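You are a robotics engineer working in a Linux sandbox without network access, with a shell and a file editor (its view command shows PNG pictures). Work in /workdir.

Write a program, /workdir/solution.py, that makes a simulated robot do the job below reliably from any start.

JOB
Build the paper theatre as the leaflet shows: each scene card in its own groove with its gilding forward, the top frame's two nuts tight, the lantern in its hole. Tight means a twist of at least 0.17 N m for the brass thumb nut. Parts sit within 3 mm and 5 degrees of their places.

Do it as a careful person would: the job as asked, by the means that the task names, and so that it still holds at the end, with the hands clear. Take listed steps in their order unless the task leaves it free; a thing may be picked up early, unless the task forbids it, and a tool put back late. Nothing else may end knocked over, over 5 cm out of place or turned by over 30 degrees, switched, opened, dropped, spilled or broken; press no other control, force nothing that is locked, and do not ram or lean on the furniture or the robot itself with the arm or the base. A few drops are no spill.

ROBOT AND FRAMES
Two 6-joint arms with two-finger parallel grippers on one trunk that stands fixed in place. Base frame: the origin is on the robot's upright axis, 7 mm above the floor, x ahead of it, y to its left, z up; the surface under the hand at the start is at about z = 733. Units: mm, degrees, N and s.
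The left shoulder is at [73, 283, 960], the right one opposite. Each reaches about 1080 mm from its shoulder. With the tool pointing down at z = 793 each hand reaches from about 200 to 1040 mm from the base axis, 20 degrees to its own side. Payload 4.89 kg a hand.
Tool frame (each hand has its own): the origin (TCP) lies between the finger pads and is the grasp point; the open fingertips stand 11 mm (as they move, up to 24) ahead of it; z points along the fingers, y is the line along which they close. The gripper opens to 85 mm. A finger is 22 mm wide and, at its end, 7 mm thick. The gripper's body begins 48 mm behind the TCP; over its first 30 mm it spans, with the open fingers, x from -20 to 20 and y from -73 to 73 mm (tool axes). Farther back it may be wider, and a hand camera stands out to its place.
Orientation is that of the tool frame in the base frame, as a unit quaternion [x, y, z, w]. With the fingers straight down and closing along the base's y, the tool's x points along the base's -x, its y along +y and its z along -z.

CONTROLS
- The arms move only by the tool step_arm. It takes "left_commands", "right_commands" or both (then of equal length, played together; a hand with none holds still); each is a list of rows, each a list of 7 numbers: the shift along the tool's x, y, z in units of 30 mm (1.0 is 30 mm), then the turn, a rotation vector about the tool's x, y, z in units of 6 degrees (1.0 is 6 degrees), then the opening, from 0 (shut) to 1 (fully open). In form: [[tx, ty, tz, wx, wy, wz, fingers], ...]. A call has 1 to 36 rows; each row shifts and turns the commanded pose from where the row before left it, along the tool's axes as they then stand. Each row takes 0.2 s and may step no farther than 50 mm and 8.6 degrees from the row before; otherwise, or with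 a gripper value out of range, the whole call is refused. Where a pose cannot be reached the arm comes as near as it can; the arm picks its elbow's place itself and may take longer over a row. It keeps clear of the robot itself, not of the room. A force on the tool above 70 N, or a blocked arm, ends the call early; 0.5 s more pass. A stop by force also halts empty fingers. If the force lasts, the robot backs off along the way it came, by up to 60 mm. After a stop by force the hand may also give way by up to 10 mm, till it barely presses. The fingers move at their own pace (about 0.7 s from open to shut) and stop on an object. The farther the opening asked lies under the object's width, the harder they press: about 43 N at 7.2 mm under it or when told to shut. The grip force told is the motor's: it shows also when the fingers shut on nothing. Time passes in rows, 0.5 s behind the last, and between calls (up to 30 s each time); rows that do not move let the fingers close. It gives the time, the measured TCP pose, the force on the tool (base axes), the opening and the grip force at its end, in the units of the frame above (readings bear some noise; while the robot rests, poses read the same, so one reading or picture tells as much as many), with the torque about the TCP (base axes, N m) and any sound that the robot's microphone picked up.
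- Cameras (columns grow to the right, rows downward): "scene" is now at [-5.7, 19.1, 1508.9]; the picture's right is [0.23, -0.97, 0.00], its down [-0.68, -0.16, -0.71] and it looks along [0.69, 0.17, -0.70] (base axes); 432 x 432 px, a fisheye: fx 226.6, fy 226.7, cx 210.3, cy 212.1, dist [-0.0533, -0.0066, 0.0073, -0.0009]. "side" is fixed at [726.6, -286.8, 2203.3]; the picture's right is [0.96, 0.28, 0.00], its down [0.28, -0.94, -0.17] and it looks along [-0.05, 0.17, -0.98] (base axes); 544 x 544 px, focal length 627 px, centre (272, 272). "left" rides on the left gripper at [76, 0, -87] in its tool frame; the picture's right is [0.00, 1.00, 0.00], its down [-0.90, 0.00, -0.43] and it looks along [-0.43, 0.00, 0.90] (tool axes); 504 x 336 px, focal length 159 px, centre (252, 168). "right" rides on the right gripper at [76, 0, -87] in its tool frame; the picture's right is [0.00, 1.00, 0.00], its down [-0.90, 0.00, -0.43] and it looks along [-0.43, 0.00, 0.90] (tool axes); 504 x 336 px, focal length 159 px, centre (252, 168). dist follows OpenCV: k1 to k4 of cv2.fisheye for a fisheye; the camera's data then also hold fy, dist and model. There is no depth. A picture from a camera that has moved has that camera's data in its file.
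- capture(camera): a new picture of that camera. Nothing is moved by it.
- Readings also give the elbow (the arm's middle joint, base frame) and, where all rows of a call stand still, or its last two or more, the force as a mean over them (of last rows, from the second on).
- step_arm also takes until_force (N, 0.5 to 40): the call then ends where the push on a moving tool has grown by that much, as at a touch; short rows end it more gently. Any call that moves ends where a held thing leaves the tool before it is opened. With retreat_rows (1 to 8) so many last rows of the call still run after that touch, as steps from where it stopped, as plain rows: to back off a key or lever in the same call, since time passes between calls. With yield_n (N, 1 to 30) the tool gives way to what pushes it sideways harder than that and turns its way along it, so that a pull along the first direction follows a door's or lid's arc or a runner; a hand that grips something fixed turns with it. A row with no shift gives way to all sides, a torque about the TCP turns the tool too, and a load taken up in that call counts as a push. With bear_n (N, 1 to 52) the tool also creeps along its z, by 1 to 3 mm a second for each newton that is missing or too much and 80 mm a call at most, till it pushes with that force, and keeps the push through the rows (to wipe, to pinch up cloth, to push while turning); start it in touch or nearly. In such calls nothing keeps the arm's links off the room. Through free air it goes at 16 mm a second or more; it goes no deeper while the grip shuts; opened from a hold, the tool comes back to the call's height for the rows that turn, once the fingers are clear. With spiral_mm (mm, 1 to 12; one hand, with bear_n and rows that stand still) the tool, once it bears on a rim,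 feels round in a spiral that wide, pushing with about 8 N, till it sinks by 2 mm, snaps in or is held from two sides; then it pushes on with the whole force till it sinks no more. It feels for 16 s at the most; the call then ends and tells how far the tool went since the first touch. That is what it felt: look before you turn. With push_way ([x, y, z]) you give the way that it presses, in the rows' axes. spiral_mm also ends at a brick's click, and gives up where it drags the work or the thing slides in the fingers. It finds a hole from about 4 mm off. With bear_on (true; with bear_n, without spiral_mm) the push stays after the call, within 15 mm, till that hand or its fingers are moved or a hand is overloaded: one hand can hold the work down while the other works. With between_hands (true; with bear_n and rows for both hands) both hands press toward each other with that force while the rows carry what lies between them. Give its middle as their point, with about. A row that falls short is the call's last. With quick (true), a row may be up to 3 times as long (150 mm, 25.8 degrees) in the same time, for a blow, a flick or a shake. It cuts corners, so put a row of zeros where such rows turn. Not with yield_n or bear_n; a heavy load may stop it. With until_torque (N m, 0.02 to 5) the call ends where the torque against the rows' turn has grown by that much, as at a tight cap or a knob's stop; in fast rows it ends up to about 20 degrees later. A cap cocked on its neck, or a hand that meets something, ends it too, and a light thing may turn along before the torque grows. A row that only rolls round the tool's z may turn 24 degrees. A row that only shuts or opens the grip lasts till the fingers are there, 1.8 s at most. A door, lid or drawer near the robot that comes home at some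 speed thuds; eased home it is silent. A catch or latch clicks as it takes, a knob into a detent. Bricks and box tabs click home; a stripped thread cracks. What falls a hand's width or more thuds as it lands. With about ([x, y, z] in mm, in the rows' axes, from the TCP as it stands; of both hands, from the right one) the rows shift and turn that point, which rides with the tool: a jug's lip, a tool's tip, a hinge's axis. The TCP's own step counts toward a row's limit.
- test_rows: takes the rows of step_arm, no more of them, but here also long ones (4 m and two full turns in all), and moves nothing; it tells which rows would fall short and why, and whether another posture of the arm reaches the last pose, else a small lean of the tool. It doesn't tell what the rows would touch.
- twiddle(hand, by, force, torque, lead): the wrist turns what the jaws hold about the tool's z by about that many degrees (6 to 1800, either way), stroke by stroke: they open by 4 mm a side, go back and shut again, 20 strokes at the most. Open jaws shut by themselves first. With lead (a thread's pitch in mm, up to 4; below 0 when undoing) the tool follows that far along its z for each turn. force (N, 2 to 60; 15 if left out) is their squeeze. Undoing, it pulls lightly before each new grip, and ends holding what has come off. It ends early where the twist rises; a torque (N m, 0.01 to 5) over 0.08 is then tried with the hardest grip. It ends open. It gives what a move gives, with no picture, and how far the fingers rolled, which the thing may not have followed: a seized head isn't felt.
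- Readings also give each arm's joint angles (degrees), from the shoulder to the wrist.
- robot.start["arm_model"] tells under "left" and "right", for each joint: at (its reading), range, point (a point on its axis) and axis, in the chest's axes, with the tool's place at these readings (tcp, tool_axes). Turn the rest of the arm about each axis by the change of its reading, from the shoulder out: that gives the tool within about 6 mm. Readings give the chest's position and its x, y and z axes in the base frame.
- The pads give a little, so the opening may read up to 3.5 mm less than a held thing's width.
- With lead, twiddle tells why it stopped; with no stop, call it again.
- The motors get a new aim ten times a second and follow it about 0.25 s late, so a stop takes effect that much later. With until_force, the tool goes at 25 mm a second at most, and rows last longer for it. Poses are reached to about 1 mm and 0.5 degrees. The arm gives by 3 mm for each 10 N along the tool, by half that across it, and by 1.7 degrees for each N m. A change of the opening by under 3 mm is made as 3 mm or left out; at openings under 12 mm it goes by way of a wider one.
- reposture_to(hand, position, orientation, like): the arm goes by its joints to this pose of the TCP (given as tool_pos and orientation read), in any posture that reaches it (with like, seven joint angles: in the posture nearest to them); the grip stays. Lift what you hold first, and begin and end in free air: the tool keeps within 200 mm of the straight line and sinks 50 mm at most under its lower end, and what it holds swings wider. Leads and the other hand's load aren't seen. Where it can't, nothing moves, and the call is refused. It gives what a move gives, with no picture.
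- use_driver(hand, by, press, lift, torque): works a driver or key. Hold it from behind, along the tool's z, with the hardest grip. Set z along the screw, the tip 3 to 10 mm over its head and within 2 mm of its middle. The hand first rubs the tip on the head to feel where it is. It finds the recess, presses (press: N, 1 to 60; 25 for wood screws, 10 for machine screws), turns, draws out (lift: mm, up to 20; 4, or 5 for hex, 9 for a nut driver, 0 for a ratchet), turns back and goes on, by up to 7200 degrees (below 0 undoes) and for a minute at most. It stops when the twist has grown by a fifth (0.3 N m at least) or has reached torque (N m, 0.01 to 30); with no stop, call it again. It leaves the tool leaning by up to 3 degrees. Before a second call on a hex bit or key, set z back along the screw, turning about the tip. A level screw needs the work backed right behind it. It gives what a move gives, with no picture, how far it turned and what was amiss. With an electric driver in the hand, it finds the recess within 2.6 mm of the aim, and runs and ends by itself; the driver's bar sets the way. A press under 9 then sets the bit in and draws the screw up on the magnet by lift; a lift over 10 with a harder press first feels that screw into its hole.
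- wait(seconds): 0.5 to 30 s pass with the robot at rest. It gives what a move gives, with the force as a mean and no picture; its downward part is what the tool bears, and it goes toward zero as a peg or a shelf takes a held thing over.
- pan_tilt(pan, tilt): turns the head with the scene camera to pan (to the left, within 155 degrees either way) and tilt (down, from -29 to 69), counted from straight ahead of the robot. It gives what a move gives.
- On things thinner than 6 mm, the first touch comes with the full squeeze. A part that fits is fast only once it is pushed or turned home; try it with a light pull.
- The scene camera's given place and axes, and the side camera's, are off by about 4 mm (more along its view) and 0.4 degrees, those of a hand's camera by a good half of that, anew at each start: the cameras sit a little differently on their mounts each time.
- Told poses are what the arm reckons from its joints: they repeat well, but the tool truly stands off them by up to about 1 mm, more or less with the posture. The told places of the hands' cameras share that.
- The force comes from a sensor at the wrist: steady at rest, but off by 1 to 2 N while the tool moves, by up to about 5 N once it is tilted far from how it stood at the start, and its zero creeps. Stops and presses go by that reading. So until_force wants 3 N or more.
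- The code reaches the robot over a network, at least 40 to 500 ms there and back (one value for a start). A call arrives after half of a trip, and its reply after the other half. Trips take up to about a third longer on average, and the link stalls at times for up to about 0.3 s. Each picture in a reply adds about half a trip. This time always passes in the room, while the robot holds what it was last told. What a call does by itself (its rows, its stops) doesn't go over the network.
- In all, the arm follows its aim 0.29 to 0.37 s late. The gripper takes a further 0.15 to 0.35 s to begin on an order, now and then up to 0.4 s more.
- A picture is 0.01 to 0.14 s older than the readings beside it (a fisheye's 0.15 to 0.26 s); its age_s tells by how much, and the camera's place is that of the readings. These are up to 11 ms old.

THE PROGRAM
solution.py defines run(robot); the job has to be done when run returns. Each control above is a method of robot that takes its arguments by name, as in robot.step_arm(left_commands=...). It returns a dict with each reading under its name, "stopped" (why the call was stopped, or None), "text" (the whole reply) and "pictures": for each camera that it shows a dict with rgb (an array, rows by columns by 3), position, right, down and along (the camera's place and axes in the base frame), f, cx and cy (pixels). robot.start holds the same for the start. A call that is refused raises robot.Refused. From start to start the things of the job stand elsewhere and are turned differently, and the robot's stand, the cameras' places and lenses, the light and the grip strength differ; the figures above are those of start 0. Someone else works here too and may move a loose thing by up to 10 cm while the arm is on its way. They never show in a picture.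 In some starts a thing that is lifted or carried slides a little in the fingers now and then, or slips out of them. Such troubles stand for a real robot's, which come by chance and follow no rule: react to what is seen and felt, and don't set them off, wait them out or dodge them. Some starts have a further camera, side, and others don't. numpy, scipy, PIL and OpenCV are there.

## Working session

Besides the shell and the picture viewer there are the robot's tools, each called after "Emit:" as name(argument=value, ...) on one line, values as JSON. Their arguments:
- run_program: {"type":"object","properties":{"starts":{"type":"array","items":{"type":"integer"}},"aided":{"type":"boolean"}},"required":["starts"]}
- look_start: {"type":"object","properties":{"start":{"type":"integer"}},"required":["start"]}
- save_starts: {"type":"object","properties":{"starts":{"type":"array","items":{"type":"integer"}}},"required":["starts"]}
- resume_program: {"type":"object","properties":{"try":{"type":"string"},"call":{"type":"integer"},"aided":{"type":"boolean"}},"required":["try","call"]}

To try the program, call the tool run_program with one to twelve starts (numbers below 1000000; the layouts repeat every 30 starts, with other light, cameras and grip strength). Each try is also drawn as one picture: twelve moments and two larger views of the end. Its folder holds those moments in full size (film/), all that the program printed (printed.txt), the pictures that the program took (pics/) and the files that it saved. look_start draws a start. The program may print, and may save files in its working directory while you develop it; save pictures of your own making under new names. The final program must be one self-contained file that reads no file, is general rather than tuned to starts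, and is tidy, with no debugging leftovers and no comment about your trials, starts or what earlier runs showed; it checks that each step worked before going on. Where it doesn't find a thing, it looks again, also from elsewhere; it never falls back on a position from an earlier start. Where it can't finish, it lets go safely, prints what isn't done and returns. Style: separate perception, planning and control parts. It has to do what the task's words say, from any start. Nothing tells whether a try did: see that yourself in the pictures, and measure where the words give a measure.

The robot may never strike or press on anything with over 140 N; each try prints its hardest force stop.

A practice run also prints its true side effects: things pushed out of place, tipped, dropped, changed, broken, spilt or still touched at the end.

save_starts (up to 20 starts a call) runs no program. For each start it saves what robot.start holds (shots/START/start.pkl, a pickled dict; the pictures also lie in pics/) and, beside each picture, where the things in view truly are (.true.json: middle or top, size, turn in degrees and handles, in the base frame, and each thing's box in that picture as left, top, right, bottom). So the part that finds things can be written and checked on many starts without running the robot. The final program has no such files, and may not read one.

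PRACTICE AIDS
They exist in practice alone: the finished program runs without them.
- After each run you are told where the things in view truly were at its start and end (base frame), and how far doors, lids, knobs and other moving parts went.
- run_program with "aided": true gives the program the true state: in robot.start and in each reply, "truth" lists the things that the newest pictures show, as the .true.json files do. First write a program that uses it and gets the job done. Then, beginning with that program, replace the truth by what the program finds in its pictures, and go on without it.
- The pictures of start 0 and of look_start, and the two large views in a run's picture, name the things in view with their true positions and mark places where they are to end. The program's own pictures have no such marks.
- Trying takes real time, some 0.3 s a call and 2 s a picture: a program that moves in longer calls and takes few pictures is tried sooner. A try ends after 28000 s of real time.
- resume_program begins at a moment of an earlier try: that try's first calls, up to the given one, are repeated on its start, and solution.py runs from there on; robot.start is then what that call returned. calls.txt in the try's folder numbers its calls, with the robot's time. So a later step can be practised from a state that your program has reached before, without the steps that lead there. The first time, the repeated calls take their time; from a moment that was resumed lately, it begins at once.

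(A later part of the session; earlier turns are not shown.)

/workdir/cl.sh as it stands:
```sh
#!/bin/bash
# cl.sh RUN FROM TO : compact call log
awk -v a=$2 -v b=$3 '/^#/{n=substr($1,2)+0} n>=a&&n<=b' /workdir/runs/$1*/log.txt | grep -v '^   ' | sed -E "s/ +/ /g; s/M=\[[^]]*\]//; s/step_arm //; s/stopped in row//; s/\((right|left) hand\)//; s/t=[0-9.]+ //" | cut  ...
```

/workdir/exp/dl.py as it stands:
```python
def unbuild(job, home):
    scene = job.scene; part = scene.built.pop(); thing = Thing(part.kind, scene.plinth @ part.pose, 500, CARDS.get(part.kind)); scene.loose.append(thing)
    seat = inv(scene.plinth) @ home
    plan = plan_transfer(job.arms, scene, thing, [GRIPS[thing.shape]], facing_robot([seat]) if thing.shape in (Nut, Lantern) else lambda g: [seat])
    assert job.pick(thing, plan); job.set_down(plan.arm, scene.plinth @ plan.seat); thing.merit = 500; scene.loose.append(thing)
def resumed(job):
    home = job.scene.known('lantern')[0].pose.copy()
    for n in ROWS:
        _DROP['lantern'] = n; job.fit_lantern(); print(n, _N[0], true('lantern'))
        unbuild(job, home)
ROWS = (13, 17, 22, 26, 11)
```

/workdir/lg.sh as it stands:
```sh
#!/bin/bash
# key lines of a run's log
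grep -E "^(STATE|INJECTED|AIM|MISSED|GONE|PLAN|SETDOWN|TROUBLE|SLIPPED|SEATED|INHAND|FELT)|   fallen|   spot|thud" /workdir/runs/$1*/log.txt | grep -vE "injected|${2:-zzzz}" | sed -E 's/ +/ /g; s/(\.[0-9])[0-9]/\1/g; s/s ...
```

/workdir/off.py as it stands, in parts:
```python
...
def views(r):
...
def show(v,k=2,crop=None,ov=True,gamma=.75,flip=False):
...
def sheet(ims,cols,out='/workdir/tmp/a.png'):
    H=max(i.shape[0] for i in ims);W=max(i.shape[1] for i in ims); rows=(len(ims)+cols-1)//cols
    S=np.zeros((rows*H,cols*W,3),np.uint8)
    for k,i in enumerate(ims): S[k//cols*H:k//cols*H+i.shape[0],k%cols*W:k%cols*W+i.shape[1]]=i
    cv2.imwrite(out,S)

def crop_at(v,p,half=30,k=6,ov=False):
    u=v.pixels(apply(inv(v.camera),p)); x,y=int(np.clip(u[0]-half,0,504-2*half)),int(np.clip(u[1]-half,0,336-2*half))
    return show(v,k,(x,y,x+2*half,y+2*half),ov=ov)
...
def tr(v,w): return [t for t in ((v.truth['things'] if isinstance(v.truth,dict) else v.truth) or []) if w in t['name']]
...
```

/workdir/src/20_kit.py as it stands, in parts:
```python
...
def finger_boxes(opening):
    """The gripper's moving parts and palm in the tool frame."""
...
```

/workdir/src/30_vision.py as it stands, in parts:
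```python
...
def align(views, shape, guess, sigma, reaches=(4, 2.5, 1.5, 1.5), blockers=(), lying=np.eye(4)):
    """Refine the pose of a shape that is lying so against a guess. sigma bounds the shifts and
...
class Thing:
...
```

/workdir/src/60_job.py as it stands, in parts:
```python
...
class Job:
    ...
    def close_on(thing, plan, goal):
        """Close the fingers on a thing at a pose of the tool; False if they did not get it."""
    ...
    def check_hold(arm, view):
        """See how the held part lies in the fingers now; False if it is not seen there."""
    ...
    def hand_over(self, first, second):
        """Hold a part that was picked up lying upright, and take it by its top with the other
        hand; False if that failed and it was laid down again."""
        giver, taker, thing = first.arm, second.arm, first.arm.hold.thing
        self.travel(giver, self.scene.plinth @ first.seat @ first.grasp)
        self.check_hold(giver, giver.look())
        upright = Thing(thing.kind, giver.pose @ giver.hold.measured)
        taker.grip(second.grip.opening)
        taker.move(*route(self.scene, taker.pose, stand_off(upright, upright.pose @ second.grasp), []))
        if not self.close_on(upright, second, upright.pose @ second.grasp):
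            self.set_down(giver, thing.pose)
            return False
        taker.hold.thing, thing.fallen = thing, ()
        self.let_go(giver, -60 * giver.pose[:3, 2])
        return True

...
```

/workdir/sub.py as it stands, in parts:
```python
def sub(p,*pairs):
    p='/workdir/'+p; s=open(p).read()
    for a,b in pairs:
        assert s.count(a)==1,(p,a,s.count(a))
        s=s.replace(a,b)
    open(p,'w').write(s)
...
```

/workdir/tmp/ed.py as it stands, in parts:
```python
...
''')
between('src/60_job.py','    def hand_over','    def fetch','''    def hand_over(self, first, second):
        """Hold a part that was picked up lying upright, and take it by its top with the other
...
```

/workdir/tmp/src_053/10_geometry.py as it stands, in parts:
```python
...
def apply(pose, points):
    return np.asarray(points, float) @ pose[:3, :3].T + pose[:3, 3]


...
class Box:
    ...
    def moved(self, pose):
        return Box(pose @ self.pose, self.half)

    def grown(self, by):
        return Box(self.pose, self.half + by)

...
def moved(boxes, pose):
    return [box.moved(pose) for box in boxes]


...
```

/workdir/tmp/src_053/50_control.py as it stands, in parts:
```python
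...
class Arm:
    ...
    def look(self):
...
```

```bash
cd /workdir && sed -n 1,330p src/30_vision.py
```

```text
# ======================================================================================
# Perception: pictures, edge fitting and searching
# ======================================================================================


@dataclass
class View:
    """A hand camera's picture, with the tool's pose and opening at that moment."""
    image: np.ndarray
    focal: float
    centre: np.ndarray
    tool: np.ndarray
    mount: np.ndarray
    opening: float
    grey: np.ndarray  # the plinth's log colour as this camera shows it

    @property
    def camera(self):
        return self.tool @ self.mount

    def pixels(self, in_camera):
        return self.centre + self.focal * in_camera[..., :2] / np.maximum(in_camera[..., 2:], 1e-3)

    def sample(self, pixels):
        pixels = np.clip(pixels, -1e4, 1e4).astype(np.float32)
        return cv2.remap(self.image, pixels[..., 0], pixels[..., 1], cv2.INTER_CUBIC,
                         borderMode=cv2.BORDER_REPLICATE)

    def shows(self, points, blockers=(), fingers=True):
        """Which points of the base frame are in the picture and not hidden."""
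        in_camera = apply(inv(self.camera), points)
        pixels = self.pixels(in_camera)
        seen = (in_camera[..., 2] > 5) & (pixels > 3).all(-1)
        seen &= (pixels < np.array(self.image.shape[1::-1]) - 4).all(-1)
        if fingers:
            blockers = [*blockers, *(box.grown(1.5).moved(self.tool)
                                     for box in finger_boxes(self.opening))]
        for box in blockers:
            seen[seen] = ~box.hides(self.camera[:3, 3], points[seen])
        return seen

    def tones(self, blockers=()):
        """The picture's log colours against the plinth's; NaN where the hand or a blocker shows."""
        tones = np.log(cv2.GaussianBlur(self.image, (0, 0), 0.7) + 12) - np.float32(self.grey)
        for box in [*blockers, *moved(finger_boxes(self.opening), self.tool)]:
            points = apply(inv(self.camera), box.surface(20))
            pixels = np.clip(self.pixels(points[points[:, 2] > 5]), -5000, 5000)
            if len(pixels) > 2:
                cv2.fillConvexPoly(tones, cv2.convexHull(pixels.astype(np.int32)), (np.nan,) * 3)
        return tones

    def tones_at(self, tones, in_camera):
        pixels = np.clip(self.pixels(in_camera), -1e4, 1e4).astype(np.float32)
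        return cv2.remap(tones, pixels, None, cv2.INTER_LINEAR, borderValue=(np.nan,) * 3)


def strongest_edges(view, pixels, normals, bright, reach):
    """Offset along each normal and strength of the best edge within reach pixels."""
    at = np.arange(-reach - 1.5, reach + 1.6, 0.25)
    along = normals[:, None, ::-1] * [1, -1]
    middle = pixels[:, None] + at[:, None] * normals[:, None]
    profile = sum(view.sample(middle + k * along) for k in (-1, 0, 1)) / 3
    slope, at = profile[:, 4:] - profile[:, :-4], at[2:-2]
    strength = norm(slope, axis=2) * (slope.sum(2) * bright[:, None] >= 0)
    peak = np.zeros(strength.shape, bool)
    peak[:, 3:-3] = (strength[:, 3:-3] >= strength[:, 2:-4]) & (strength[:, 3:-3] > strength[:, 4:-2])
    merit = peak * np.sqrt(strength) * np.exp(-0.5 * (at / reach) ** 2)
    rows, best = np.arange(len(pixels)), np.clip(merit.argmax(1), 3, len(at) - 4)
    a, b, c = (strength[rows, best + k] for k in (-2, 0, 2))
    offset = at[best] + 0.5 * np.clip(0.5 * (a - c) / np.minimum(a - 2 * b + c, -1e-6), -1, 1)
    return offset, b * peak[rows, best]


@dataclass
class Fit:
    values: np.ndarray  # the unknowns
    spread: np.ndarray  # their standard deviations
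    support: float  # the share of visible edge samples that found their edge
    count: int  # the number of those samples
    pose: np.ndarray = None

    @property
    def merit(self):
        """Samples that found their edge less those that did not."""
        return self.count * (2 - 1 / max(self.support, 1e-3))


def fit_edges(views, shape, place, sigma, reaches, blockers=(), start=None):
    """Find the unknowns for which the shape's edges lie on those of the pictures.
    place(values, view) is the shape's pose; sigma says how far from 0 the unknowns may be."""
    sigma = np.asarray(sigma, float)
    values = np.zeros(len(sigma)) if start is None else np.array(start, float)
    for reach in reaches:
        matches = [match_edges(view, shape, place(values, view), reach, blockers) for view in views]
        visible = sum(match[-1] for match in matches)

        def misses(trial):
            return np.concatenate([
                (view.pixels(apply(inv(view.camera) @ place(trial, view), points)) * normals).sum(1)
                - found for view, (points, normals, found, _) in zip(views, matches)])

        for _ in range(4):
            miss = misses(values)
            slopes = np.stack([(misses(values + 0.01 * step) - miss) / 0.01
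                               for step in np.eye(len(sigma))], 1)
            scale = max(0.3, reach / 4)
            weights = 1 / (1 + (miss / scale) ** 2) / (2 * scale) ** 2
            stiffness = slopes.T @ (slopes * weights[:, None]) + np.diag(sigma ** -2)
            values = values - np.linalg.solve(stiffness, slopes.T @ (weights * miss) + values / sigma ** 2)
    count = int((np.abs(misses(values)) < getattr(shape, "leeway", 0.6)).sum())
    return Fit(values, np.sqrt(np.diag(inv(stiffness))), count / max(visible, 1), count)


def match_edges(view, shape, pose, reach, blockers):
    """The shape's visible edge samples that have an edge near them in the picture: points,
    picture normals, the found edges' places along those, and the number of visible samples."""
    eye = apply(inv(pose), view.camera[:3, 3])
    edges = shape.edges(eye)
    own = [box.grown(-0.3).moved(pose) for box in getattr(shape, "solid", shape.boxes)]
    edges = edges[view.shows(apply(pose, edges[:, :3]), [*own, *blockers], shape is not OpenHand)]
    to_camera = inv(view.camera) @ pose
    pixels = view.pixels(apply(to_camera, edges[:, :3]))
    ahead = view.pixels(apply(to_camera, edges[:, :3] + edges[:, 3:6])) - pixels
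    usable = norm(ahead, axis=1) > 0.05
    edges, pixels, normals = edges[usable], pixels[usable], unit(ahead[usable])[:, ::-1] * [1, -1]
    if not len(edges):
        return edges[:, :3], normals, np.zeros(0), 0
    offset, strength = strongest_edges(view, pixels, normals, edges[:, 6], reach)
    found = strength > 5
    return edges[found, :3], normals[found], ((pixels * normals).sum(1) + offset)[found], len(edges)


def align(views, shape, guess, sigma, reaches=(4, 2.5, 1.5, 1.5), blockers=(), lying=np.eye(4)):
    """Refine the pose of a shape that is lying so against a guess. sigma bounds the shifts and
    turns in the guess's axes."""
    def place(values, _=None):
        return guess @ nudge(values) @ lying

    fit = fit_edges(views, shape, place, sigma, reaches, blockers)
    fit.pose = place(fit.values)
    return fit


def calibrate_mount(views):
    """The camera's true place on the gripper, from the open gripper's own outline."""
    def place(values, view):
        return view.camera @ inv(CAMERA_MOUNT @ nudge(values))

    best = None
    for start in np.vstack([np.zeros(3), 4 * np.eye(3), -4 * np.eye(3)]):
        fit = fit_edges(views, OpenHand, place, (4, 4, 4, 0.4, 0.4, 0.4), (10, 6, 3, 1.5, 1.5),
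                        start=np.r_[start, 0, 0, 0])
        if best is None or fit.support > best.support:
            best = fit
        if best.support > 0.8:
            break
    if best.support < 0.5:
        raise Trouble("the hand camera does not show the gripper clearly")
    return CAMERA_MOUNT @ nudge(best.values)


def calibrate_roll(views, plinth):
    """How far the gripper is rolled against its readings, and the plinth's pose, from views
    of the plinth taken some way apart."""
    def place(values, view):
        unroll = view.tool @ turn(z=-values[6]) @ inv(view.tool)
        return unroll @ plinth @ nudge(values[:6])

    fit = fit_edges(views, Plinth, place, (5, 5, 8, 0.1, 0.1, 2, 0.5), (5, 3, 2, 1.5, 1.5))
    if fit.support < 0.5:
        raise Trouble("the plinth is not where it seemed to be")
    return fit.values[6], plinth @ nudge(fit.values[:6])


def contrasts(pairs, weight=1.0):
    """Probes: two points whose colours are compared, and a weight."""
    pairs = np.reshape(pairs, (-1, 6))
    return np.c_[pairs, np.full(len(pairs), weight)]


def across(edges, inside, outside, weight=1.0):
    """Probes across edge samples, from their left (as seen from above) to their right."""
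    left = np.cross([0, 0, 1], edges[:, 3:6])
    return contrasts(np.c_[edges[:, :3] + inside * left, edges[:, :3] - outside * left], weight)


def outline(corners, spacing):
    return np.vstack([line((*a, 0), (*b, 0), spacing, 10)
                      for a, b in zip(corners, corners[1:] + corners[:1])])


def colour_gap(a, b, lightness_weight):
    """How unlike two log colours are; their hue counts for more than their lightness."""
    miss = a - np.float32(b)
    lightness = miss.mean(-1)
    return np.sqrt(np.maximum((miss ** 2).sum(-1) - (3 - lightness_weight ** 2) * lightness ** 2, 0))


def towards(colour, full):
    """Rates two log colours by how far the first goes beyond the second in one direction."""
    return lambda first, second: np.clip((first - second) @ np.float32(colour) / full, -1, 1)


def unlike(full):
    return lambda first, second: np.minimum(norm(first - second, axis=-1) / full, 1)


def painted(colour, tolerance):
    """Rates two log colours by how well the first matches this one and differs from the second."""
    return lambda first, second: (np.exp(-(colour_gap(first, colour, 0.3) / tolerance) ** 2)
                                  * np.minimum(colour_gap(first, second, 0.7) / 0.2, 1))


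def postures(heights, yaws=(0,), pitches=(0,), pivot=0.0):
    """A shape's poses over a point of the table; pivot is the z of its own point that is there."""
    return [shift(z=height) @ turn(z=yaw) @ turn(y=pitch) @ shift(z=-pivot)
            for height, yaw, pitch in itertools.product(heights, yaws, pitches)]


@dataclass
class Pattern:
    """How a shape is told from its surroundings."""
    shape: type
    postures: list
    probes: np.ndarray
    rate: object
    step: float  # of the search
    score: float  # the least score of the probes
    play: tuple  # how far the shape may be from where the probes fit best
    merit: float  # the least merit of its edge fit
    sure: float = 0.6  # the least score of the probes in all views at once
    racked: bool = False  # whether a rack hides its foot
    sweep: float = 1.4  # how far the search reaches, in heights of the camera
    ways: tuple = (np.eye(4),)  # in which the shape may lie that the probes do not tell apart

    def cover(self, table):
        return [slab(0, RACK_HEIGHT).moved(table)] * self.racked

    @property
    def points(self):
        return self.probes[:, :6].reshape(-1, 3)

    def scores(self, view, tones, in_camera):
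        """A score for each set of the probes' points, given in the camera's frame."""
        seen, weights = view.tones_at(tones, in_camera), self.probes[:, 6]
        return np.nan_to_num(self.rate(seen[:, ::2], seen[:, 1::2])) @ weights / weights.clip(0).sum()


UPRIGHT = {pattern.shape: pattern for pattern in (
    Pattern(Plinth, postures([PLINTH_HEIGHT], range(-30, 31, 4)),
            across(outline(rectangle(86, 100), 25), 7, 7),
            towards((-1, -1, -1), 0.9), 6, 0.4, (6, 6, 20, 0.1, 0.1, 3), 60),
    Pattern(Leaflet, postures([0], range(-30, 31, 3)),
            np.vstack([across(line((0, 210, 0), (0, -210, 0), 28, 10), 7, 9),
                       across(Leaflet.edges(None)[::8], 7, 9)]),
            towards((1, 1, 1), 0.9), 7, 0.25, (6, 8, 1, 0.1, 2, 2), 20),
    Pattern(Wall, postures([RACK_FLOOR + WALL_HEIGHT]),
            contrasts([(x, y + dy, 0, -4, y, 0) for y in GROOVES for x, dy in ((-4, 8), (-4, -8), (2, 0))]),
            towards((1, 1, 1), 1.8), 2, 0.4, (3, 3, 2, 0.3, 1.5, 1.5), 160, racked=True),
    Pattern(Card, postures([RACK_FLOOR + CARD_HEIGHT]),
            np.vstack([contrasts([(0, y, 0, x, y, 0) for y in range(-60, 61, 20) for x in (4.5, -4.5)]),
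                       contrasts([(0, s * 63, 0, 0, s * 71, 0) for s in (1, -1)], 4),
                       contrasts([(0, y - 21, 0, 0, y, 0) for y in range(-42, 64, 21)], -2)]),
            unlike(0.45), 1.5, 0.25, (2, 4, 0.7, 0.2, 2.5, 0.5), 30, racked=True),
    Pattern(Frame, postures([FRAME_THICKNESS], range(-90, 90, 6)),
            np.vstack([across(outline(rectangle(66, 99), 28), 7, 7),
                       across(outline(rectangle(49, 56)[::-1], 28), 7, 7)]),
            towards((1, 1, 1), 0.9), 6, 0.3, (6, 6, 2, 0.2, 0.2, 5), 60),
    Pattern(Nut, postures([NUT_HEIGHT]),
            np.vstack([across(circle(0, 0, 0, 12.5, 10), 4.5, 8), across(circle(0, 0, 0, 8, 5), 0, -8)]),
            towards((0.3, 1, -1), 0.35), 2.5, 0.5, (3, 3, 1, 0.1, 0.1, 0.1), 25),
    Pattern(Lantern, postures([RACK_FLOOR + LANTERN_HEIGHT]),
            np.vstack([across(circle(0, 0, z, LANTERN_RADIUS, 8), 4, 4) for z in (-7, -60)]),
            towards((-1, 0, 1), 0.2), 2, 0.7, (2, 2, 1, 1, 1, 0.1), 30))}
ROW_PLAY = 0.6  # how far a card may stand aside from where it is expected in its rack


def fallen_pattern(kind):
    """How a part is told that leans, lies on its side, or lies on something else."""
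    pattern = replace(UPRIGHT[SHAPES[kind]], play=(6, 6, 6, 8, 8, 8), racked=False, sweep=0.8)
    on_top = PLINTH_HEIGHT + FRAME_TOP
    if kind == "frame":
        return replace(pattern, postures=postures([18, 35, on_top + 5], range(-90, 90, 6)))
    if kind == "nut":
        on_rim = postures([-6], range(0, 360, 30), [-90], -6)
        head = circle(0, 0, -6, NUT_RADIUS, 12)
        probes = np.vstack([across(head, 8, 8, 4), across(head, 4, 5), across(head, 1.5, 2.5)])
        return replace(pattern, probes=probes, play=(4, 4, 7, 0.1, 0.1, 10), step=3.5, sure=0.76, merit=50,
                       postures=postures(np.array([0, RACK_HEIGHT, on_top]) + NUT_HEIGHT),
                       ways=(np.eye(4), Nut.UPTURNED, *on_rim))
    if kind == "wall":
        probes = np.vstack([
            across(line((7, -62, 0), (7, 62, 0), 16, 6), 3, 3),
            contrasts([(-4, y, 0, -4, y + 8, 0) for y in GROOVES], 2),
            contrasts([(3, y, 0, 3, y + 8, 0) for y in GROOVES], -1.5),
            contrasts([(7, s * 59, z, 7, s * 65, z) for s in (1, -1) for z in range(0, -91, -15)], 1.5)])
        return replace(pattern, probes=probes, rate=unlike(0.4), play=(4, 9, 3, 2, 4, 3),
                       postures=postures([RACK_HEIGHT - 3], (-5, 0, 5), range(-40, 1, 10), -WALL_HEIGHT))
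    if kind == "lantern":
        yaws = range(0, 360, 12)
        probes = contrasts([(0, s * inner, z, 0, s * outer, z) for s in (1, -1) for z, inner, outer in
                            ((-11, 4, 9), (-17, 3, 8), (-27, 0, 5), (-42, 0, 5), (-57, 3, 10))]
                           + [(-6, 0, -10, -6, 0, -5), (-5, 0, -18, -5, 0, -24)])
        colours = 2 * (2 * [GLASS] + 3 * [PEWTER]) + 2 * [GLASS]
        return replace(pattern, probes=probes, rate=painted(colours, 0.16), step=3, score=0.35, sure=0.68,
                       play=(5, 3, 4, 6, 30, 0.1),
                       postures=postures([LANTERN_RADIUS, RACK_HEIGHT + LANTERN_RADIUS], yaws, [90], -33)
                       + postures([RACK_HEIGHT], yaws, (64, 116), -33))
    ring = across(outline(rectangle(CARD_HEIGHT / 2, CARD_WIDTH / 2, CARD_HEIGHT / 2), 22), 5, 6)
    probes = contrasts(apply(turn(y=90), ring[:, :6].reshape(-1, 3)))
    if kind in SIDE_BARS:
        window = [(0, s * 62, z, 0, s * 30, z) for s in (1, -1) for z in (-38, -48)]
        probes = np.vstack([probes, contrasts(window, 1.5)])
    hue = np.array(CARDS[kind]) - np.mean(CARDS[kind])
    rate = painted(CARDS[kind] + 0.4 * hue, 0.18 + 0.35 * norm(hue))  # a face is richer than the top
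    yaws, pitches = (-10, 0, 10), (-90, -70, -45, -25, 25, 45, 90, 103)
    return replace(pattern, probes=probes, rate=rate, step=4, score=0.25, sure=0.68, merit=100,
                   postures=postures([RACK_HEIGHT], yaws, pitches, -CARD_HEIGHT)
                   + postures([RACK_HEIGHT - 3], yaws, (-110, 110), -CARD_HEIGHT / 2))


def search(view, pattern, table, blockers, count, rows=()):
    """The poses near the camera at which a pattern's probes fit best. If points are given as
    rows, only the lines through them along the table's x are searched."""
    above = shift(z=pattern.postures[0][2, 3])
    eye = apply(inv(table @ above), view.camera[:3, 3])
    span = np.arange(-pattern.sweep * eye[2], pattern.sweep * eye[2], pattern.step)
    lines = apply(inv(table), rows)[:, 1] if len(rows) else eye[1] + span
    cells = np.stack(np.meshgrid(eye[0] + span, lines, [0.0]), -1).reshape(-1, 3)
    cells = cells[view.shows(apply(table @ above, cells), fingers=False)]
```

```bash
cd /workdir && sed -n 330,630p src/30_vision.py
```

```text
    cells = cells[view.shows(apply(table @ above, cells), fingers=False)]
    to_camera, tones = inv(view.camera) @ table, view.tones(blockers)
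    offsets = (cells @ to_camera[:3, :3].T).astype(np.float32)
    scores = np.zeros((len(pattern.postures), len(cells)))
    for score, posture in zip(scores, pattern.postures):
        points = apply(to_camera @ posture, pattern.points).astype(np.float32)
        for first in range(0, len(cells), 8000):
            some = slice(first, first + 8000)
            score[some] = pattern.scores(view, tones, offsets[some, None] + points)
    best, found = scores.max(0), []
    while len(found) < count and best.max(initial=0) > pattern.score:
        i = best.argmax()
        found.append(table @ shift(*cells[i]) @ pattern.postures[scores[:, i].argmax()])
        best[(np.abs(cells - cells[i])[:, :2] < (6 * pattern.step, 15 * pattern.step)).all(1)] = -1
    return found


def spot(views, pattern, table, blockers=(), count=3, rows=()):
    """Fits of the things on the table that match a pattern, the most convincing first.
    Each guess from one view has to hold up in all of them."""
    shape, fits = pattern.shape, []
    hiding, play = [*blockers, *pattern.cover(table)], list(pattern.play)
    if len(rows):
        play[1] = ROW_PLAY
    for view in views:
        for guess in search(view, pattern, table, blockers, count, rows):
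            first = align([view], shape, guess, play, (5, 3, 2), hiding)
            if first.support > 0.45:
                fits.append(align(views, shape, first.pose, play, (3, 2, 1.5), hiding))
    distinct = []
    for fit in sorted(fits, key=lambda fit: -fit.merit):
        taken = [box for other in distinct for box in moved(shape.boxes, other.pose)]
        if fit.merit > pattern.merit and all(box.distance(fit.pose[:3, 3]) > 15 for box in taken):
            distinct.append(fit)
    return [max((align(views, shape, fit.pose @ shift(aside), play, (2, 1.5, 1.5), hiding)
                 for aside in (0, 2.5, -2.5)),  # a thin part's one edge is easily taken for the other
                key=lambda fit: fit.merit) for fit in distinct]


def climb(views, pattern, guess):
    """The best score of a pattern in all views at once near a guess, and the pose that has it."""
    tones, middle = [view.tones() for view in views], pattern.points.mean(0)

    def cost(nudges):
        back = Rotation.from_rotvec(-nudges[3:].T, degrees=True).as_matrix()
        points = apply(guess, (pattern.points - middle) @ back + nudges[:3].T[:, None] + middle)
        return -np.mean([pattern.scores(view, seen, apply(inv(view.camera), points))
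                         for view, seen in zip(views, tones)], 0)

    best = differential_evolution(cost, np.outer(pattern.play, (-2, 2)), maxiter=80, popsize=25, tol=0.001,
                                  seed=0, polish=False, updating="deferred", vectorized=True)
    return -best.fun, guess @ shift(*middle) @ nudge(best.x) @ shift(*-middle)


def spot_fallen(views, pattern, table, blockers):
    """Fits of a part that has fallen, the most convincing first. Its colours lead, as its
    edges mingle with those of what it lies on."""
    found = [climb(views, pattern, guess)
             for view in views for guess in search(view, pattern, table, (), 3)]
    least = max([pattern.sure, *(score - 0.15 for score, _ in found)])
    fits = [max((align(views, pattern.shape, pose, pattern.play, (2, 2, 1.5, 1.5), blockers, lying)
                 for lying in pattern.ways), key=lambda fit: fit.merit * fit.support ** 2)
            for score, pose in found if score > least]
    return sorted((fit for fit in fits if fit.merit > pattern.merit), key=lambda fit: -fit.merit)


def colour_at(views, points):
    """The median log colour of some points of the base frame."""
    tones = np.vstack([view.tones_at(view.tones(), apply(inv(view.camera), points)[None])[0]
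                       for view in views])
    tones = tones[np.isfinite(tones[:, 0])]
    return np.median(tones, 0) if len(tones) else np.zeros(3)


def name_cards(colours, names):
    """Match cards by their colours with these names; gives (number of the card, name)."""
    distances = colour_gap(np.reshape(colours, (-1, 1, 3)), [CARDS[name] for name in names], 0.5)
    pairs = zip(*linear_sum_assignment(np.minimum(distances, 0.3) ** 2))
    return [(card, names[name]) for card, name in pairs if distances[card, name] < 0.3]


# ======================================================================================
# Perception: what is where
# ======================================================================================

LOST, GLIMPSED = 0, 1  # the merits of things that have to be looked at again
CLEARLY = 1.2  # a thing counts as fallen if that fits the pictures so many times better


def toppled_card(pose, dropped):
    """A card's outline fits both ways round and up. It topples about its foot, so it keeps
    its left side, and its foot stays nearer to where it was dropped."""
    if pose[:3, 1] @ dropped[:3, 1] < 0:
        pose = pose @ turn(z=180)
    other = pose @ shift(z=-CARD_HEIGHT) @ turn(y=180)
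    if tilt_of(pose) < 60:
        return max(pose, other, key=lambda top: top[2, 3])
    return min(pose, other, key=lambda top: norm(((top - dropped) @ shift(z=-CARD_HEIGHT))[:2, 3]))


@dataclass(eq=False)
class Thing:
    kind: str
    pose: np.ndarray
    merit: float = LOST  # of its sighting
    colour: np.ndarray = None  # a card's, as in CARDS
    fallen: tuple = ()  # if it does not stand as it did at first: the views that show it so

    @property
    def shape(self):
        return SHAPES[self.kind]

    @property
    def boxes(self):
        return moved(self.shape.boxes, self.pose)

    @property
    def middle(self):
        return np.mean([box.pose[:3, 3] for box in self.boxes], 0)

    @property
    def stance(self):
        """The pose that a hand has to go by."""
        return self.pose if self.fallen else level(self.pose)

    @property
    def upright(self):
        """Whether its top is more or less up."""
        return self.stance[2, 2] > 0.7


@dataclass
class Scene:
    plinth: np.ndarray
    loose: list = field(default_factory=list)  # things where they were last seen
    built: list = field(default_factory=list)  # parts in the theatre, in the plinth's frame
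    slots: list = field(default_factory=list)  # parts as they first stood in their racks
    misses: list = field(default_factory=list)  # grips that failed, as (hand, pose of the tool)

    @property
    def table(self):
        return raised(self.plinth, -PLINTH_HEIGHT)

    @property
    def theatre(self):
        return Group([(Plinth, np.eye(4)), *((part.shape, part.pose) for part in self.built)])

    @property
    def racks(self):
        rack = Box.spanning((-24, 24), (-70, 70), (0, RACK_HEIGHT))
        return [rack.moved(raised(slot.pose, self.table[2, 3] - slot.pose[2, 3]))
                for slot in self.slots if slot.shape in (Wall, Card)]

    def known(self, kind, near=np.eye(4)):
        """The loose things of a kind, the nearest to a pose first."""
        return sorted((thing for thing in self.loose if thing.kind == kind),
                      key=lambda thing: gap_between(thing.pose, near)[0])

    def resting_place(self, thing):
        """Where a thing can be put back: in its rack, or else where it was picked up."""
        places = [slot.pose for slot in self.slots if slot.kind == thing.kind] or [thing.stance]
        return min(places, key=lambda place: gap_between(place, thing.pose)[0])

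    def doubt(self, thing):
        """Keep a thing that was missed, dropped or set down as one to be looked for again,
        like those beside it, which it may have pushed."""
        if thing not in self.loose:
            self.loose.append(thing)
        for other in self.loose:
            if gap_between(other.pose, thing.pose)[0] < 55:
                other.merit = LOST

    def times_missed(self, hand, tool):
        return sum(side == hand and max(gap_between(pose, tool)) < 5 for side, pose in self.misses)

    def loose_boxes(self, but=()):
        return [box for thing in self.loose if thing not in but for box in thing.boxes]

    def boxes(self, but=()):
        return moved(self.theatre.boxes, self.plinth) + self.loose_boxes(but)

    def note(self, views, shape, rows=()):
        """Add the upright things of this shape that the views show; keep the best sightings."""
        old = [thing for thing in self.loose if thing.shape is shape]
        wanted = [kind for kind in KIT if SHAPES[kind] is shape]
        for part in self.built:
            if part.shape is shape:
                wanted.remove(part.kind)
        new, count = [], max(3, len(wanted))
        for fit in spot(views, UPRIGHT[shape], self.table, self.boxes(but=old), count, rows):
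            thing = Thing(wanted[0], fit.pose, fit.merit)
            if tilt_of(fit.pose) > 8:
                thing.fallen = tuple(views)
            if shape is Card:
                thing.colour = colour_at(views, apply(fit.pose, line((0, -60, 0), (0, 60, 0), 6)[:, :3]))
                if fit.spread[1] > 0.4 or fit.merit < 40 * len(views):
                    thing.merit = GLIMPSED
            new.append(thing)
        kept = []
        for thing in sorted(new + old, key=lambda thing: -thing.merit):
            if all(gap_between(thing.pose, other.pose)[0] > 15 for other in kept):
                kept.append(thing)
        if shape is Card:
            kept = self.named(kept, wanted)
        self.loose = [thing for thing in self.loose if thing not in old] + kept[:len(wanted)]

    @staticmethod
    def named(cards, names):
        """Those of the cards that the names fit; the better seen cards choose first."""
        named = []
        for _, group in itertools.groupby(cards, lambda card: min(card.merit, GLIMPSED + 1)):
            group, left = list(group), [name for name in names if all(card.kind != name for card in named)]
            for number, name in name_cards([card.colour for card in group], left) if left else ():
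                group[number].kind = name
                named.append(group[number])
        return named

    def note_fallen(self, views, kind, dropped):
        """Add a thing that was dropped at a pose and does not stand upright now, unless an
        upright sighting is about as convincing."""
        blockers = self.boxes(but=self.known(kind))
        for fit in spot_fallen(views, fallen_pattern(kind), self.table, blockers):
            pose = toppled_card(fit.pose, dropped) if kind in CARDS else fit.pose
            thing = Thing(kind, pose, fit.merit, CARDS.get(kind), tuple(views))
            if Plinth.boxes[0].moved(self.plinth).distance(thing.middle) < 3:  # a marking on the plinth
                continue
            rivals = self.known(kind, pose)
            if rivals and gap_between(rivals[0].pose, pose)[0] > 40:
                rivals.sort(key=lambda thing: thing.merit)
            if not rivals or fit.merit > CLEARLY * rivals[0].merit:
                self.loose = [other for other in self.loose if other not in rivals[:1]] + [thing]

    def note_slots(self):
        """Remember where walls, cards and the lantern stand in their racks."""
        for thing in self.loose:
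            standing = thing.shape in (Wall, Card, Lantern) and thing.merit > GLIMPSED and not thing.fallen
            if standing and all(gap_between(slot.pose, thing.pose)[0] > 20 for slot in self.slots):
                self.slots.append(Thing(thing.kind, level(thing.pose)))

    def confirm(self, view, thing):
        """Refine a loose thing's pose from close by; False if it is not there, or lies otherwise."""
        blockers, pattern = self.boxes(but=[thing]), UPRIGHT[thing.shape]
        if thing.fallen:
            play = fallen_pattern(thing.kind).play
            pose = align([view, *thing.fallen], thing.shape, thing.pose, play, (3, 2, 1.5), blockers).pose
            fit = align([view], thing.shape, pose, np.minimum(play, 0.5), (2, 1.5), blockers)
        else:
            aside = ROW_PLAY if thing.shape is Card else 3  # a card is seen edge-on
            fit = align([view], thing.shape, thing.pose, np.minimum(pattern.play, (3, aside, 0.7, 1, 1, 2)),
                        blockers=blockers + pattern.cover(self.table))
        if fit.support < (0.5 if thing.fallen else 0.65) or fit.count < 15:
            return False
        if thing.shape is Nut and thing.upright:
            upturned = align([view], Nut, fit.pose, pattern.play, (2, 1.5, 1.5), blockers, Nut.UPTURNED)
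            if upturned.merit > CLEARLY * fit.merit:
                return False
        thing.pose = fit.pose
        return True

    def update_plinth(self, view, blockers=()):
        fit = align([view], self.theatre, self.plinth, (2, 2, 2, 0.05, 0.05, 0.5), (3, 2, 1.5, 1.5),
                    [*blockers, *self.loose_boxes()])
        if fit.support > 0.55 and fit.count > 40:
            self.plinth = level(fit.pose)
        elif fit.support < 0.4 and fit.count > 100 * fit.support:
            raise Trouble("the theatre is not where it stood")

    def inspect(self, view, kind, seat):
        """A part's pose on the plinth, if the view shows it at or near its seat; else None."""
        shape = SHAPES[kind]
        self.update_plinth(view, moved(shape.boxes, self.plinth @ seat))
        floor = Box.spanning((-86, 86), (-100, 100), (0, 2))  # edges down there are the plinth's
        blockers = moved([*self.theatre.solid, floor], self.plinth)
        lifts = (0,) if shape in (Nut, Lantern) else (0, 6, 12)  # a small part's height is not seen
        fit = max((align([view], shape, raised(self.plinth @ seat, lift), (1, 1, 1.5, 0.5, 0.5, 0.7),
                         (3, 2, 1.5, 1.5), blockers) for lift in lifts), key=lambda fit: fit.merit)
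        return inv(self.plinth) @ fit.pose if fit.support > 0.55 and fit.count > 10 else None


def measure_in_hand(view, shape, held, slides):
    """A part's pose in the tool frame, starting from how it was picked up; None if not seen."""
    pivot = shift(z=held[2, 3] + 5)

    def fit_from(aside, sunk, swung):
        def place(values, _=None):
            return view.tool @ shift(aside, 0, sunk) @ pivot @ nudge(values) @ turn(y=swung) @ inv(pivot) @ held

        rough = fit_edges([view], shape, place, np.maximum(slides, 0.001), (9, 6, 4, 2.5))
        fit = fit_edges([view], shape, place, np.maximum(slides, 0.3), (2, 1.5, 1.5), start=rough.values)
        return replace(fit, pose=inv(view.tool) @ place(fit.values))

    best = max((fit_from(0, sunk, 0) for sunk in (0, 4)), key=lambda fit: fit.merit)
    if best.support < 0.8:
        starts = [*itertools.product((0, 6, -6, 12, -12), (-7, 0, 7, 14, 21), [0]),
                  *itertools.product([0], (0, 7, 14), slides[4] * np.array([1.2, -1.2, 2.4, -2.4]))]
        slid = [fit for fit in itertools.starmap(fit_from, starts) if fit.support > best.support + 0.15]
        best = max([best, *slid], key=lambda fit: fit.merit)
    return best.pose if best.support > 0.6 else None
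```

```bash
cd /workdir && grep -n "LANTERN" src/20_kit.py && sed -n '/^class Lantern/,/^class [A-KM-Z]/p' src/20_kit.py && cat > tmp/l2.py <<'E'
from off import *
V=views('060')
ims=[]
for n in (445,455,457,469,480,482):
    v=V[n]; p=apply(v.tool,(0,0,20 if n>445 else 5)); ims.append(crop_at(v,p,45,4,True)); print(n,tr(v,'lantern')[0]['centre'], tr(v,'lantern')[0]['tilt'])
for n in (495,497): ims.append(show(V[n],1)[:, 72:432])
sheet(ims,4)
E
./py tmp/l2.py
```

```text
9:LANTERN_HOLE = (-71.1, 42.1)
20:LANTERN_HEIGHT, LANTERN_PEG = 67.0, 7.0
21:LANTERN_RADIUS, LANTERN_POST = 7.5, 2.6  # the radii of its cap and foot, and of its post
99:                 circle(*LANTERN_HOLE, 0, 9.5, bright=1)]
176:    boxes = [Box.spanning((-7.5, 7.5), (-7.5, 7.5), (-LANTERN_HEIGHT, 0))]
183:        edges = [circle(0, 0, -7, LANTERN_RADIUS, 24),
184:                 flanks(eye, (-47, LANTERN_POST), (-25, LANTERN_POST), 2.7)]
186:            return np.vstack([*edges, circle(0, 0, -60, LANTERN_RADIUS, 20)])
187:        rims = ((-19.8, 5), (-58, LANTERN_RADIUS), (-60, LANTERN_RADIUS), (-LANTERN_HEIGHT, 3))
190:                          flanks(eye, (-60, LANTERN_RADIUS), (-58, LANTERN_RADIUS), 1)])
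class Lantern:
    boxes = [Box.spanning((-7.5, 7.5), (-7.5, 7.5), (-LANTERN_HEIGHT, 0))]
    solid = [Box.spanning((-6.6, 6.6), (-6.6, 6.6), (-6.5, -5)),
             Box.spanning((-5, 5), (-5, 5), (-21, -8)),
             Box.spanning((-2, 2), (-2, 2), (-58, -21))]

    @staticmethod
    def edges(eye):
        edges = [circle(0, 0, -7, LANTERN_RADIUS, 24),
                 flanks(eye, (-47, LANTERN_POST), (-25, LANTERN_POST), 2.7)]
        if norm(eye[:2]) < 1.3 * eye[2]:
            return np.vstack([*edges, circle(0, 0, -60, LANTERN_RADIUS, 20)])
        rims = ((-19.8, 5), (-58, LANTERN_RADIUS), (-60, LANTERN_RADIUS), (-LANTERN_HEIGHT, 3))
        return np.vstack([*edges, *(near_rim(eye, z, radius, 20) for z, radius in rims),
                          flanks(eye, (-19, 5), (-9, 6.6), 2), flanks(eye, (-66, 3), (-63, 3), 1.5),
                          flanks(eye, (-60, LANTERN_RADIUS), (-58, LANTERN_RADIUS), 1)])


class Leaflet:
    """It leans back, towards +x; its origin is the middle of its lower edge."""
    SHEET = turn(y=-63) @ shift(148.5)
    boxes = [Box.spanning((-148.5, 148.5), (-210, 210), (-3, 0)).moved(SHEET)]

    @classmethod
    def edges(cls, eye):
        corners = apply(cls.SHEET, np.c_[rectangle(148.5, 210), np.zeros(4)])
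        return np.vstack([line(a, b, 8, 5, 1) for a, b in zip(corners, np.roll(corners, -1, 0))])


SHAPES = {**dict.fromkeys(CARDS, Card), "wall": Wall, "leaflet": Leaflet, "frame": Frame,
          "lantern": Lantern, "nut": Nut}
KIT = [*SHAPES, "wall", "nut"]


class Group:
445 [492.0, 1.0, 983.0] 2
455 [520.0, -50.0, 822.0] 0
457 [518.0, -26.0, 808.0] 1
469 [518.0, -26.0, 808.0] 2
480 [519.0, -55.0, 821.0] 8
482 [515.0, -27.0, 817.0] 7
```

View /workdir/tmp/a.png

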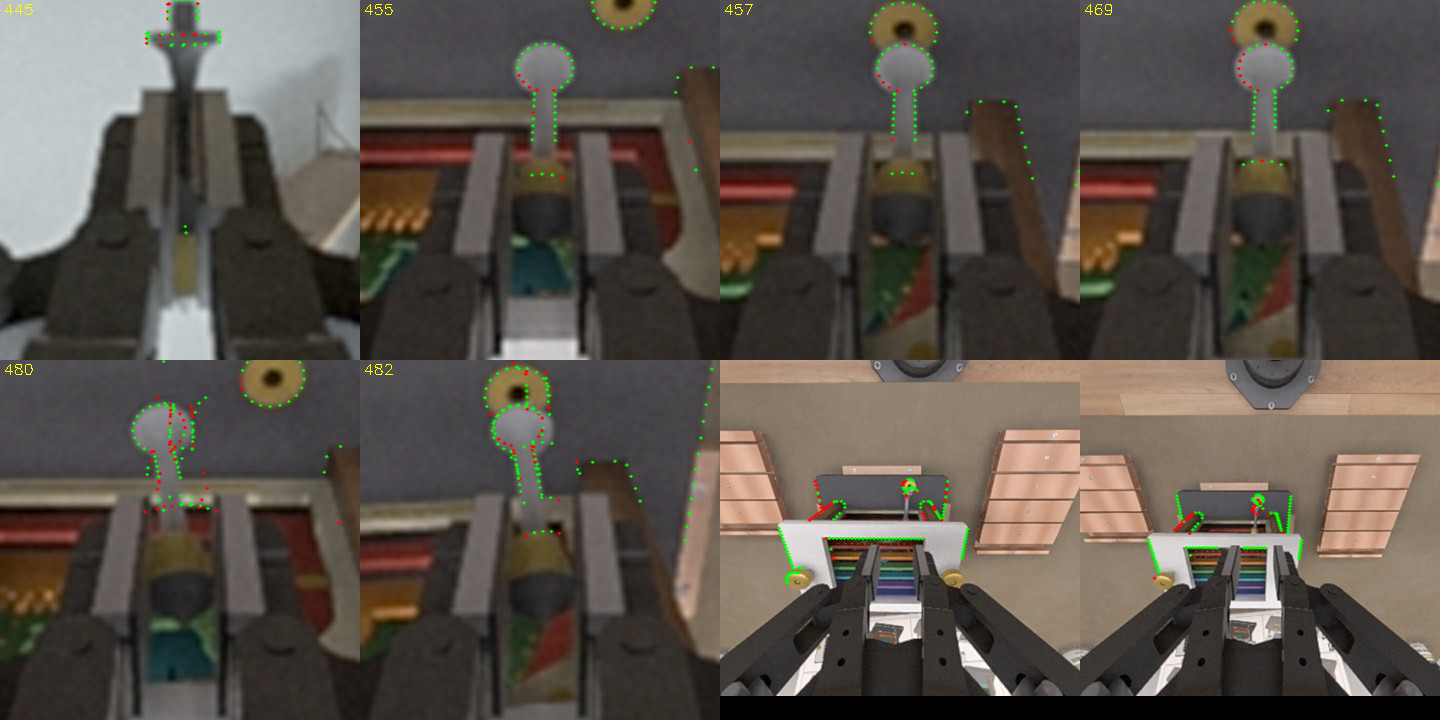

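```bash
cd /workdir && cat > tmp/e.py <<'E'
from sub import *
sub('src/60_job.py',
("""        self.check_hold(giver, giver.look())
        upright = Thing(thing.kind, giver.pose @ giver.hold.measured)
""","""        view = giver.look()
        self.check_hold(giver, view)
        upright = Thing(thing.kind, giver.pose @ giver.hold.measured)
"""),
("""        if not self.close_on(upright, second, upright.pose @ second.grasp):
""","""        upright.pose = measure_between_hands([view, taker.look()], thing.shape, upright.pose)
        if not self.close_on(upright, second, upright.pose @ second.grasp):
"""))
s=open('src/30_vision.py').read().rstrip('\n')+'''


def measure_between_hands(views, shape, pose):
    """Refine the pose of a part that one hand holds out to the other, from a view of each."""
    hands = [box.grown(1.5).moved(view.tool) for view in views for box in finger_boxes(view.opening)]
    fit = align(views, shape, pose, (2, 2, 2, 2, 2, 2), blockers=hands)
    return fit.pose if fit.support > 0.6 else pose


'''
open('src/30_vision.py','w').write(s)
E
PYTHONPATH=. python3 tmp/e.py && python3 mkres.py 033_start36 421 exp/dl.py
```

```text
/workdir/runs/033_start36 ('fit_lantern',)
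```

Emit:
resume_program(try="033_start36", call=421, aided=true)

```text
start 36: the program ran to its end; ended at 1626 s after 162 calls; force stops 0; side effects: none; picture: runs/061_start36/film.png
truly, at the start (base frame, mm): grooved wall middle [607.0, 175.0, 801.0], turned -175.0 degrees; grooved wall middle [608.0, -297.0, 801.0], turned -175.0 degrees; sky scene card middle [559.0, -301.0, 796.0], turned -85.0 degrees; hill scene card middle [519.0, 167.0, 796.0], turned -85.0 degrees; town scene card middle [440.0, 160.0, 796.0], turned -85.0 degrees; forest scene card middle [520.0, -305.0, 796.0], turned -85.0 degrees; fence scene card middle [558.0, 170.0, 796.0], turned -85.0 degrees; curtain scene card middle [482.0, -308.0, 796.0], turned -85.0 degrees; arch scene card middle [478.0, 163.0, 796.0], turned -85.0 degrees; top frame middle [722.0, -293.0, 752.0], turned -76.0 degrees; toy street lantern middle [561.0, -422.0, 787.0], turned -85.0 degrees; brass thumb nut middle [625.0, 350.0, 755.0], turned -24.0 degrees; brass thumb nut middle [756.0, -9.0, 755.0], turned -42.0 degrees; theatre plinth middle [590.0, -63.0, 812.0], turned -85.0 degrees; leaflet middle [923.0, -11.0, 881.0], turned -78.0 degrees; fibre paste jar lid middle [953.0, 491.0, 810.0], turned -81.0 degrees
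truly, at the end (base frame, mm): grooved wall middle [600.0, 8.0, 806.0], turned -85.0 degrees; grooved wall middle [611.0, -131.0, 806.0], turned 95.0 degrees; sky scene card middle [653.0, -59.0, 809.0], turned -86.0 degrees; hill scene card middle [637.0, -60.0, 809.0], turned -86.0 degrees; town scene card middle [621.0, -60.0, 809.0], turned -86.0 degrees; forest scene card middle [606.0, -62.0, 809.0], turned -86.0 degrees; fence scene card middle [590.0, -63.0, 809.0], turned -85.0 degrees; curtain scene card middle [573.0, -64.0, 809.0], turned -85.0 degrees; arch scene card middle [558.0, -66.0, 809.0], turned -86.0 degrees; top frame middle [606.0, -63.0, 858.0], turned 94.0 degrees; toy street lantern middle [516.0, -27.0, 792.0], turned -132.0 degrees; brass thumb nut middle [598.0, 26.0, 870.0], turned -32.0 degrees; brass thumb nut middle [612.0, -149.0, 870.0], turned 10.0 degrees; theatre plinth middle [589.0, -63.0, 812.0], turned -85.0 degrees; leaflet middle [923.0, -11.0, 881.0], turned -78.0 degrees
13 476 [([516.0, -26.0, 792.0], 20.0, 0)]
17 579 [([516.0, -27.0, 792.0], -132.0, 0)]
FAILED AssertionError()
```

```bash
cd /workdir && ./lg.sh 061 '^PLAN' | head -50; ./cl.sh 061 576 590
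```

```text
STATE 421 ('fit_lantern',)
AIM lantern [-0.4 0.1 -0.6] 0 0 toy street lantern
INJECTED lantern 5
 spot Lantern [432, 434, 436]
 fallen Lantern [432, 434, 436] [ 509.8 -328.5 772.0] tilt 89 104; [ 509.8 -328.5 772.1] tilt 89 102;
AIM lantern fallen [ 0.6 0.4 -0.9] 90 90 toy street lantern
INHAND Lantern 450 [-0.0 -9.0 -0.0] TRUE lantern off [ 0.9 -0.2 -0.5] tilt 0 est [-2.3 0.0 4.9 ]
AIM lantern [2.4 5.7 1.1] 9 0 toy street lantern
INHAND Lantern 461 [-0.0 -9.6 -0. ] TRUE lantern off [-5.5 1.0 1.0] tilt 9 est [-4.6 0.0 -2.5]
INHAND Lantern 463 [ -0.0 -10.4 0. ] TRUE lantern off [-6.0 0.5 0.4] tilt 1 est [-5.1 0.0 -2.4]
SEATED lantern [-0.3 -0.7 0.6 -0.1 -0.0 0. ]
AIM lantern [ 0.6 -0.2 0.5] 1 0 toy street lantern
SETDOWN
INHAND Lantern 486 [-0.7 -1.5 -0. ] TRUE lantern off [0.3 0.5 0.1] tilt 0 est [-0.7 0.4 0.2]
STATE 497 ('fit_lantern',)
AIM lantern [ 0.2 -0.4 -0.6] 0 0 toy street lantern
INJECTED lantern 9
 spot Lantern [508, 510, 512]
 fallen Lantern [508, 510, 512] [ 497.7 -229.6 765.4] tilt 67 136; [ 497.7 -229.6 765.4] tilt 67 135; [ 497.7 -229.6 765.5] tilt 67 133;
AIM lantern fallen [ 0.8 0.5 -0.1] 113 114 toy street lantern
SETDOWN
INHAND Lantern 521 [-0.8 -0.0 0.2] TRUE lantern off [ 0.0 0.1 -0.3] tilt 90 est [-0.0 0.0 -1.1 ]
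 spot Lantern [535, 537, 539]
 fallen Lantern [535, 537, 539] [455.5 -75.3 754.4] tilt 89 121; [455.3 -75.3 754.7] tilt 90 120; [455.0 -75.0 756.7] tilt 86 94;
AIM lantern fallen [-0.0 0.6 0.2] 89 90 toy street lantern
INHAND Lantern 548 [ 0.0 -9.3 -0.0] TRUE lantern off [0.1 0.2 0.0] tilt 1 est [-2.2 -0. 5.1]
AIM lantern [3.7 7.3 0.7] 10 1 toy street lantern
INHAND Lantern 564 [ 0.1 -12.2 -0. ] TRUE lantern off [-8.3 0.8 0.8] tilt 11 est [-5.9 -0. -4.3]
INHAND Lantern 566 [ 0. -14.9 -0. ] TRUE lantern off [-8.4 0.1 0.6] tilt 2 est [-7.2 0.0 0.7]
SEATED lantern [-0.2 -0.2 0.4 0.0 0.0 -0. ]
GONE lantern 583
TROUBLE AssertionError() ['run:2129', 'run:1984', 'resumed:1980', 'unbuild:1975']
#576 left n=5 p=[516.3 -27.1 831.9] w=27.3 F=[1.1 0.5 0.9]  G=0.0 
#577 left n=5 p=[516.1 -27.1 862.7] w=27.3 F=[1.5 0.4 0.8]  G=0.1 
#578 left n=7 p=[548.2 -41.1 925.2] w=27.3 F=[1.3 0.3 1.2]  G=0.1 
SEATED lantern [-0.27 -0.24 0.46 0.05 0.04 -0. ]
PLAN lantern [-70.83 42.34 60. 0. 0. 180. ] right grasp [4.27 0. 6.15] pick 4.62 put 60.32 lean 10.0 1.61
#580 right n=5 p=[ 429.7 -519.6 1066.9] w=34.7 F=[-0.1 -0.8 -0.3]  G=0.0 
#581 left n=18 p=[ 432. 519.9 1066.5] w=27.3 F=[0.9 0.4 1. ]  G=0.1 
#582 right n=18 p=[511.3 -27.4 876.9] w=34.7 F=[ 0.6 -1. 0.2]  G=0.2 
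GONE lantern 583
TROUBLE AssertionError() ['run:2129', 'run:1984', 'resumed:1980', 'unbuild:1975']
cpu 53.87
```

```bash
cd /workdir && grep -A3 -E "^#(452|550) " runs/061*/log.txt | cut -c1-200; cat > tmp/l2.py <<'E'
from off import *
V=views('061')
ims=[]
print([ (n,v.side) for n,v in V.items()])
for n in (450,548):
    v=V[n]; p=apply(v.tool,(20,0,15)); ims.append(crop_at(v,p,60,4,False)); ims.append(crop_at(v,p,60,4,True))
    v=V[n+3]; c=tr(v,'lantern')[0]['centre']; ims.append(crop_at(v,c,60,4,True))
sheet(ims,3)
E
./py tmp/l2.py
```

```text
#452 t=1325.2 left step_arm n=18  p=[ 489.7    3.1 1069.8] w=34.3 F=[1.2 0.6 1.2] M=[-0.11  0.22  0.  ] G=0.0  
   fit Lantern views=[450, 453] x=[ 1.1  -0.36 -0.11  0.36 -0.83  0.  ] sd=[0.54 0.43 0.19 0.46 0.74 2.  ] sup=0.49 n=36
AIM lantern  [2.46 5.74 1.17] 9 0 toy street lantern
#454 t=1326.4 left step_arm n=2  p=[ 490.7    2.8 1051.3] w=34.3 F=[1.2 0.4 1.3] M=[-0.1  0.2  0. ] G=0.0  
--
#550 t=1561.7 left step_arm n=18  p=[ 491.8    3.1 1067.9] w=35.1 F=[0.9 0.6 1.3] M=[-0.12  0.17  0.  ] G=0.0  
   fit Lantern views=[548, 551] x=[ 2.09 -0.03 -0.15  0.06 -0.96 -0.01] sd=[0.49 0.39 0.19 0.43 0.77 2.  ] sup=0.65 n=51
AIM lantern  [3.75 7.3  0.78] 10 1 toy street lantern
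#552 t=1562.9 left step_arm n=2  p=[ 492.9    4.3 1052.4] w=35.1 F=[1.3 0.6 1.1] M=[-0.12  0.23  0.02] G=0.0  
[(424, 'right'), (432, 'right'), (434, 'right'), (436, 'right'), (439, 'right'), (450, 'right'), (453, 'left'), (461, 'left'), (463, 'left'), (476, 'left'), (480, 'right'), (486, 'right'), (500, 'right'), (508, 'right'), (510, 'right'), (512, 'right'), (515, 'right'), (521, 'right'), (535, 'right'), (537, 'right'), (539, 'right'), (542, 'right'), (548, 'right'), (551, 'left'), (564, 'left'), (566, 'left'), (579, 'left'), (583, 'right')]
```

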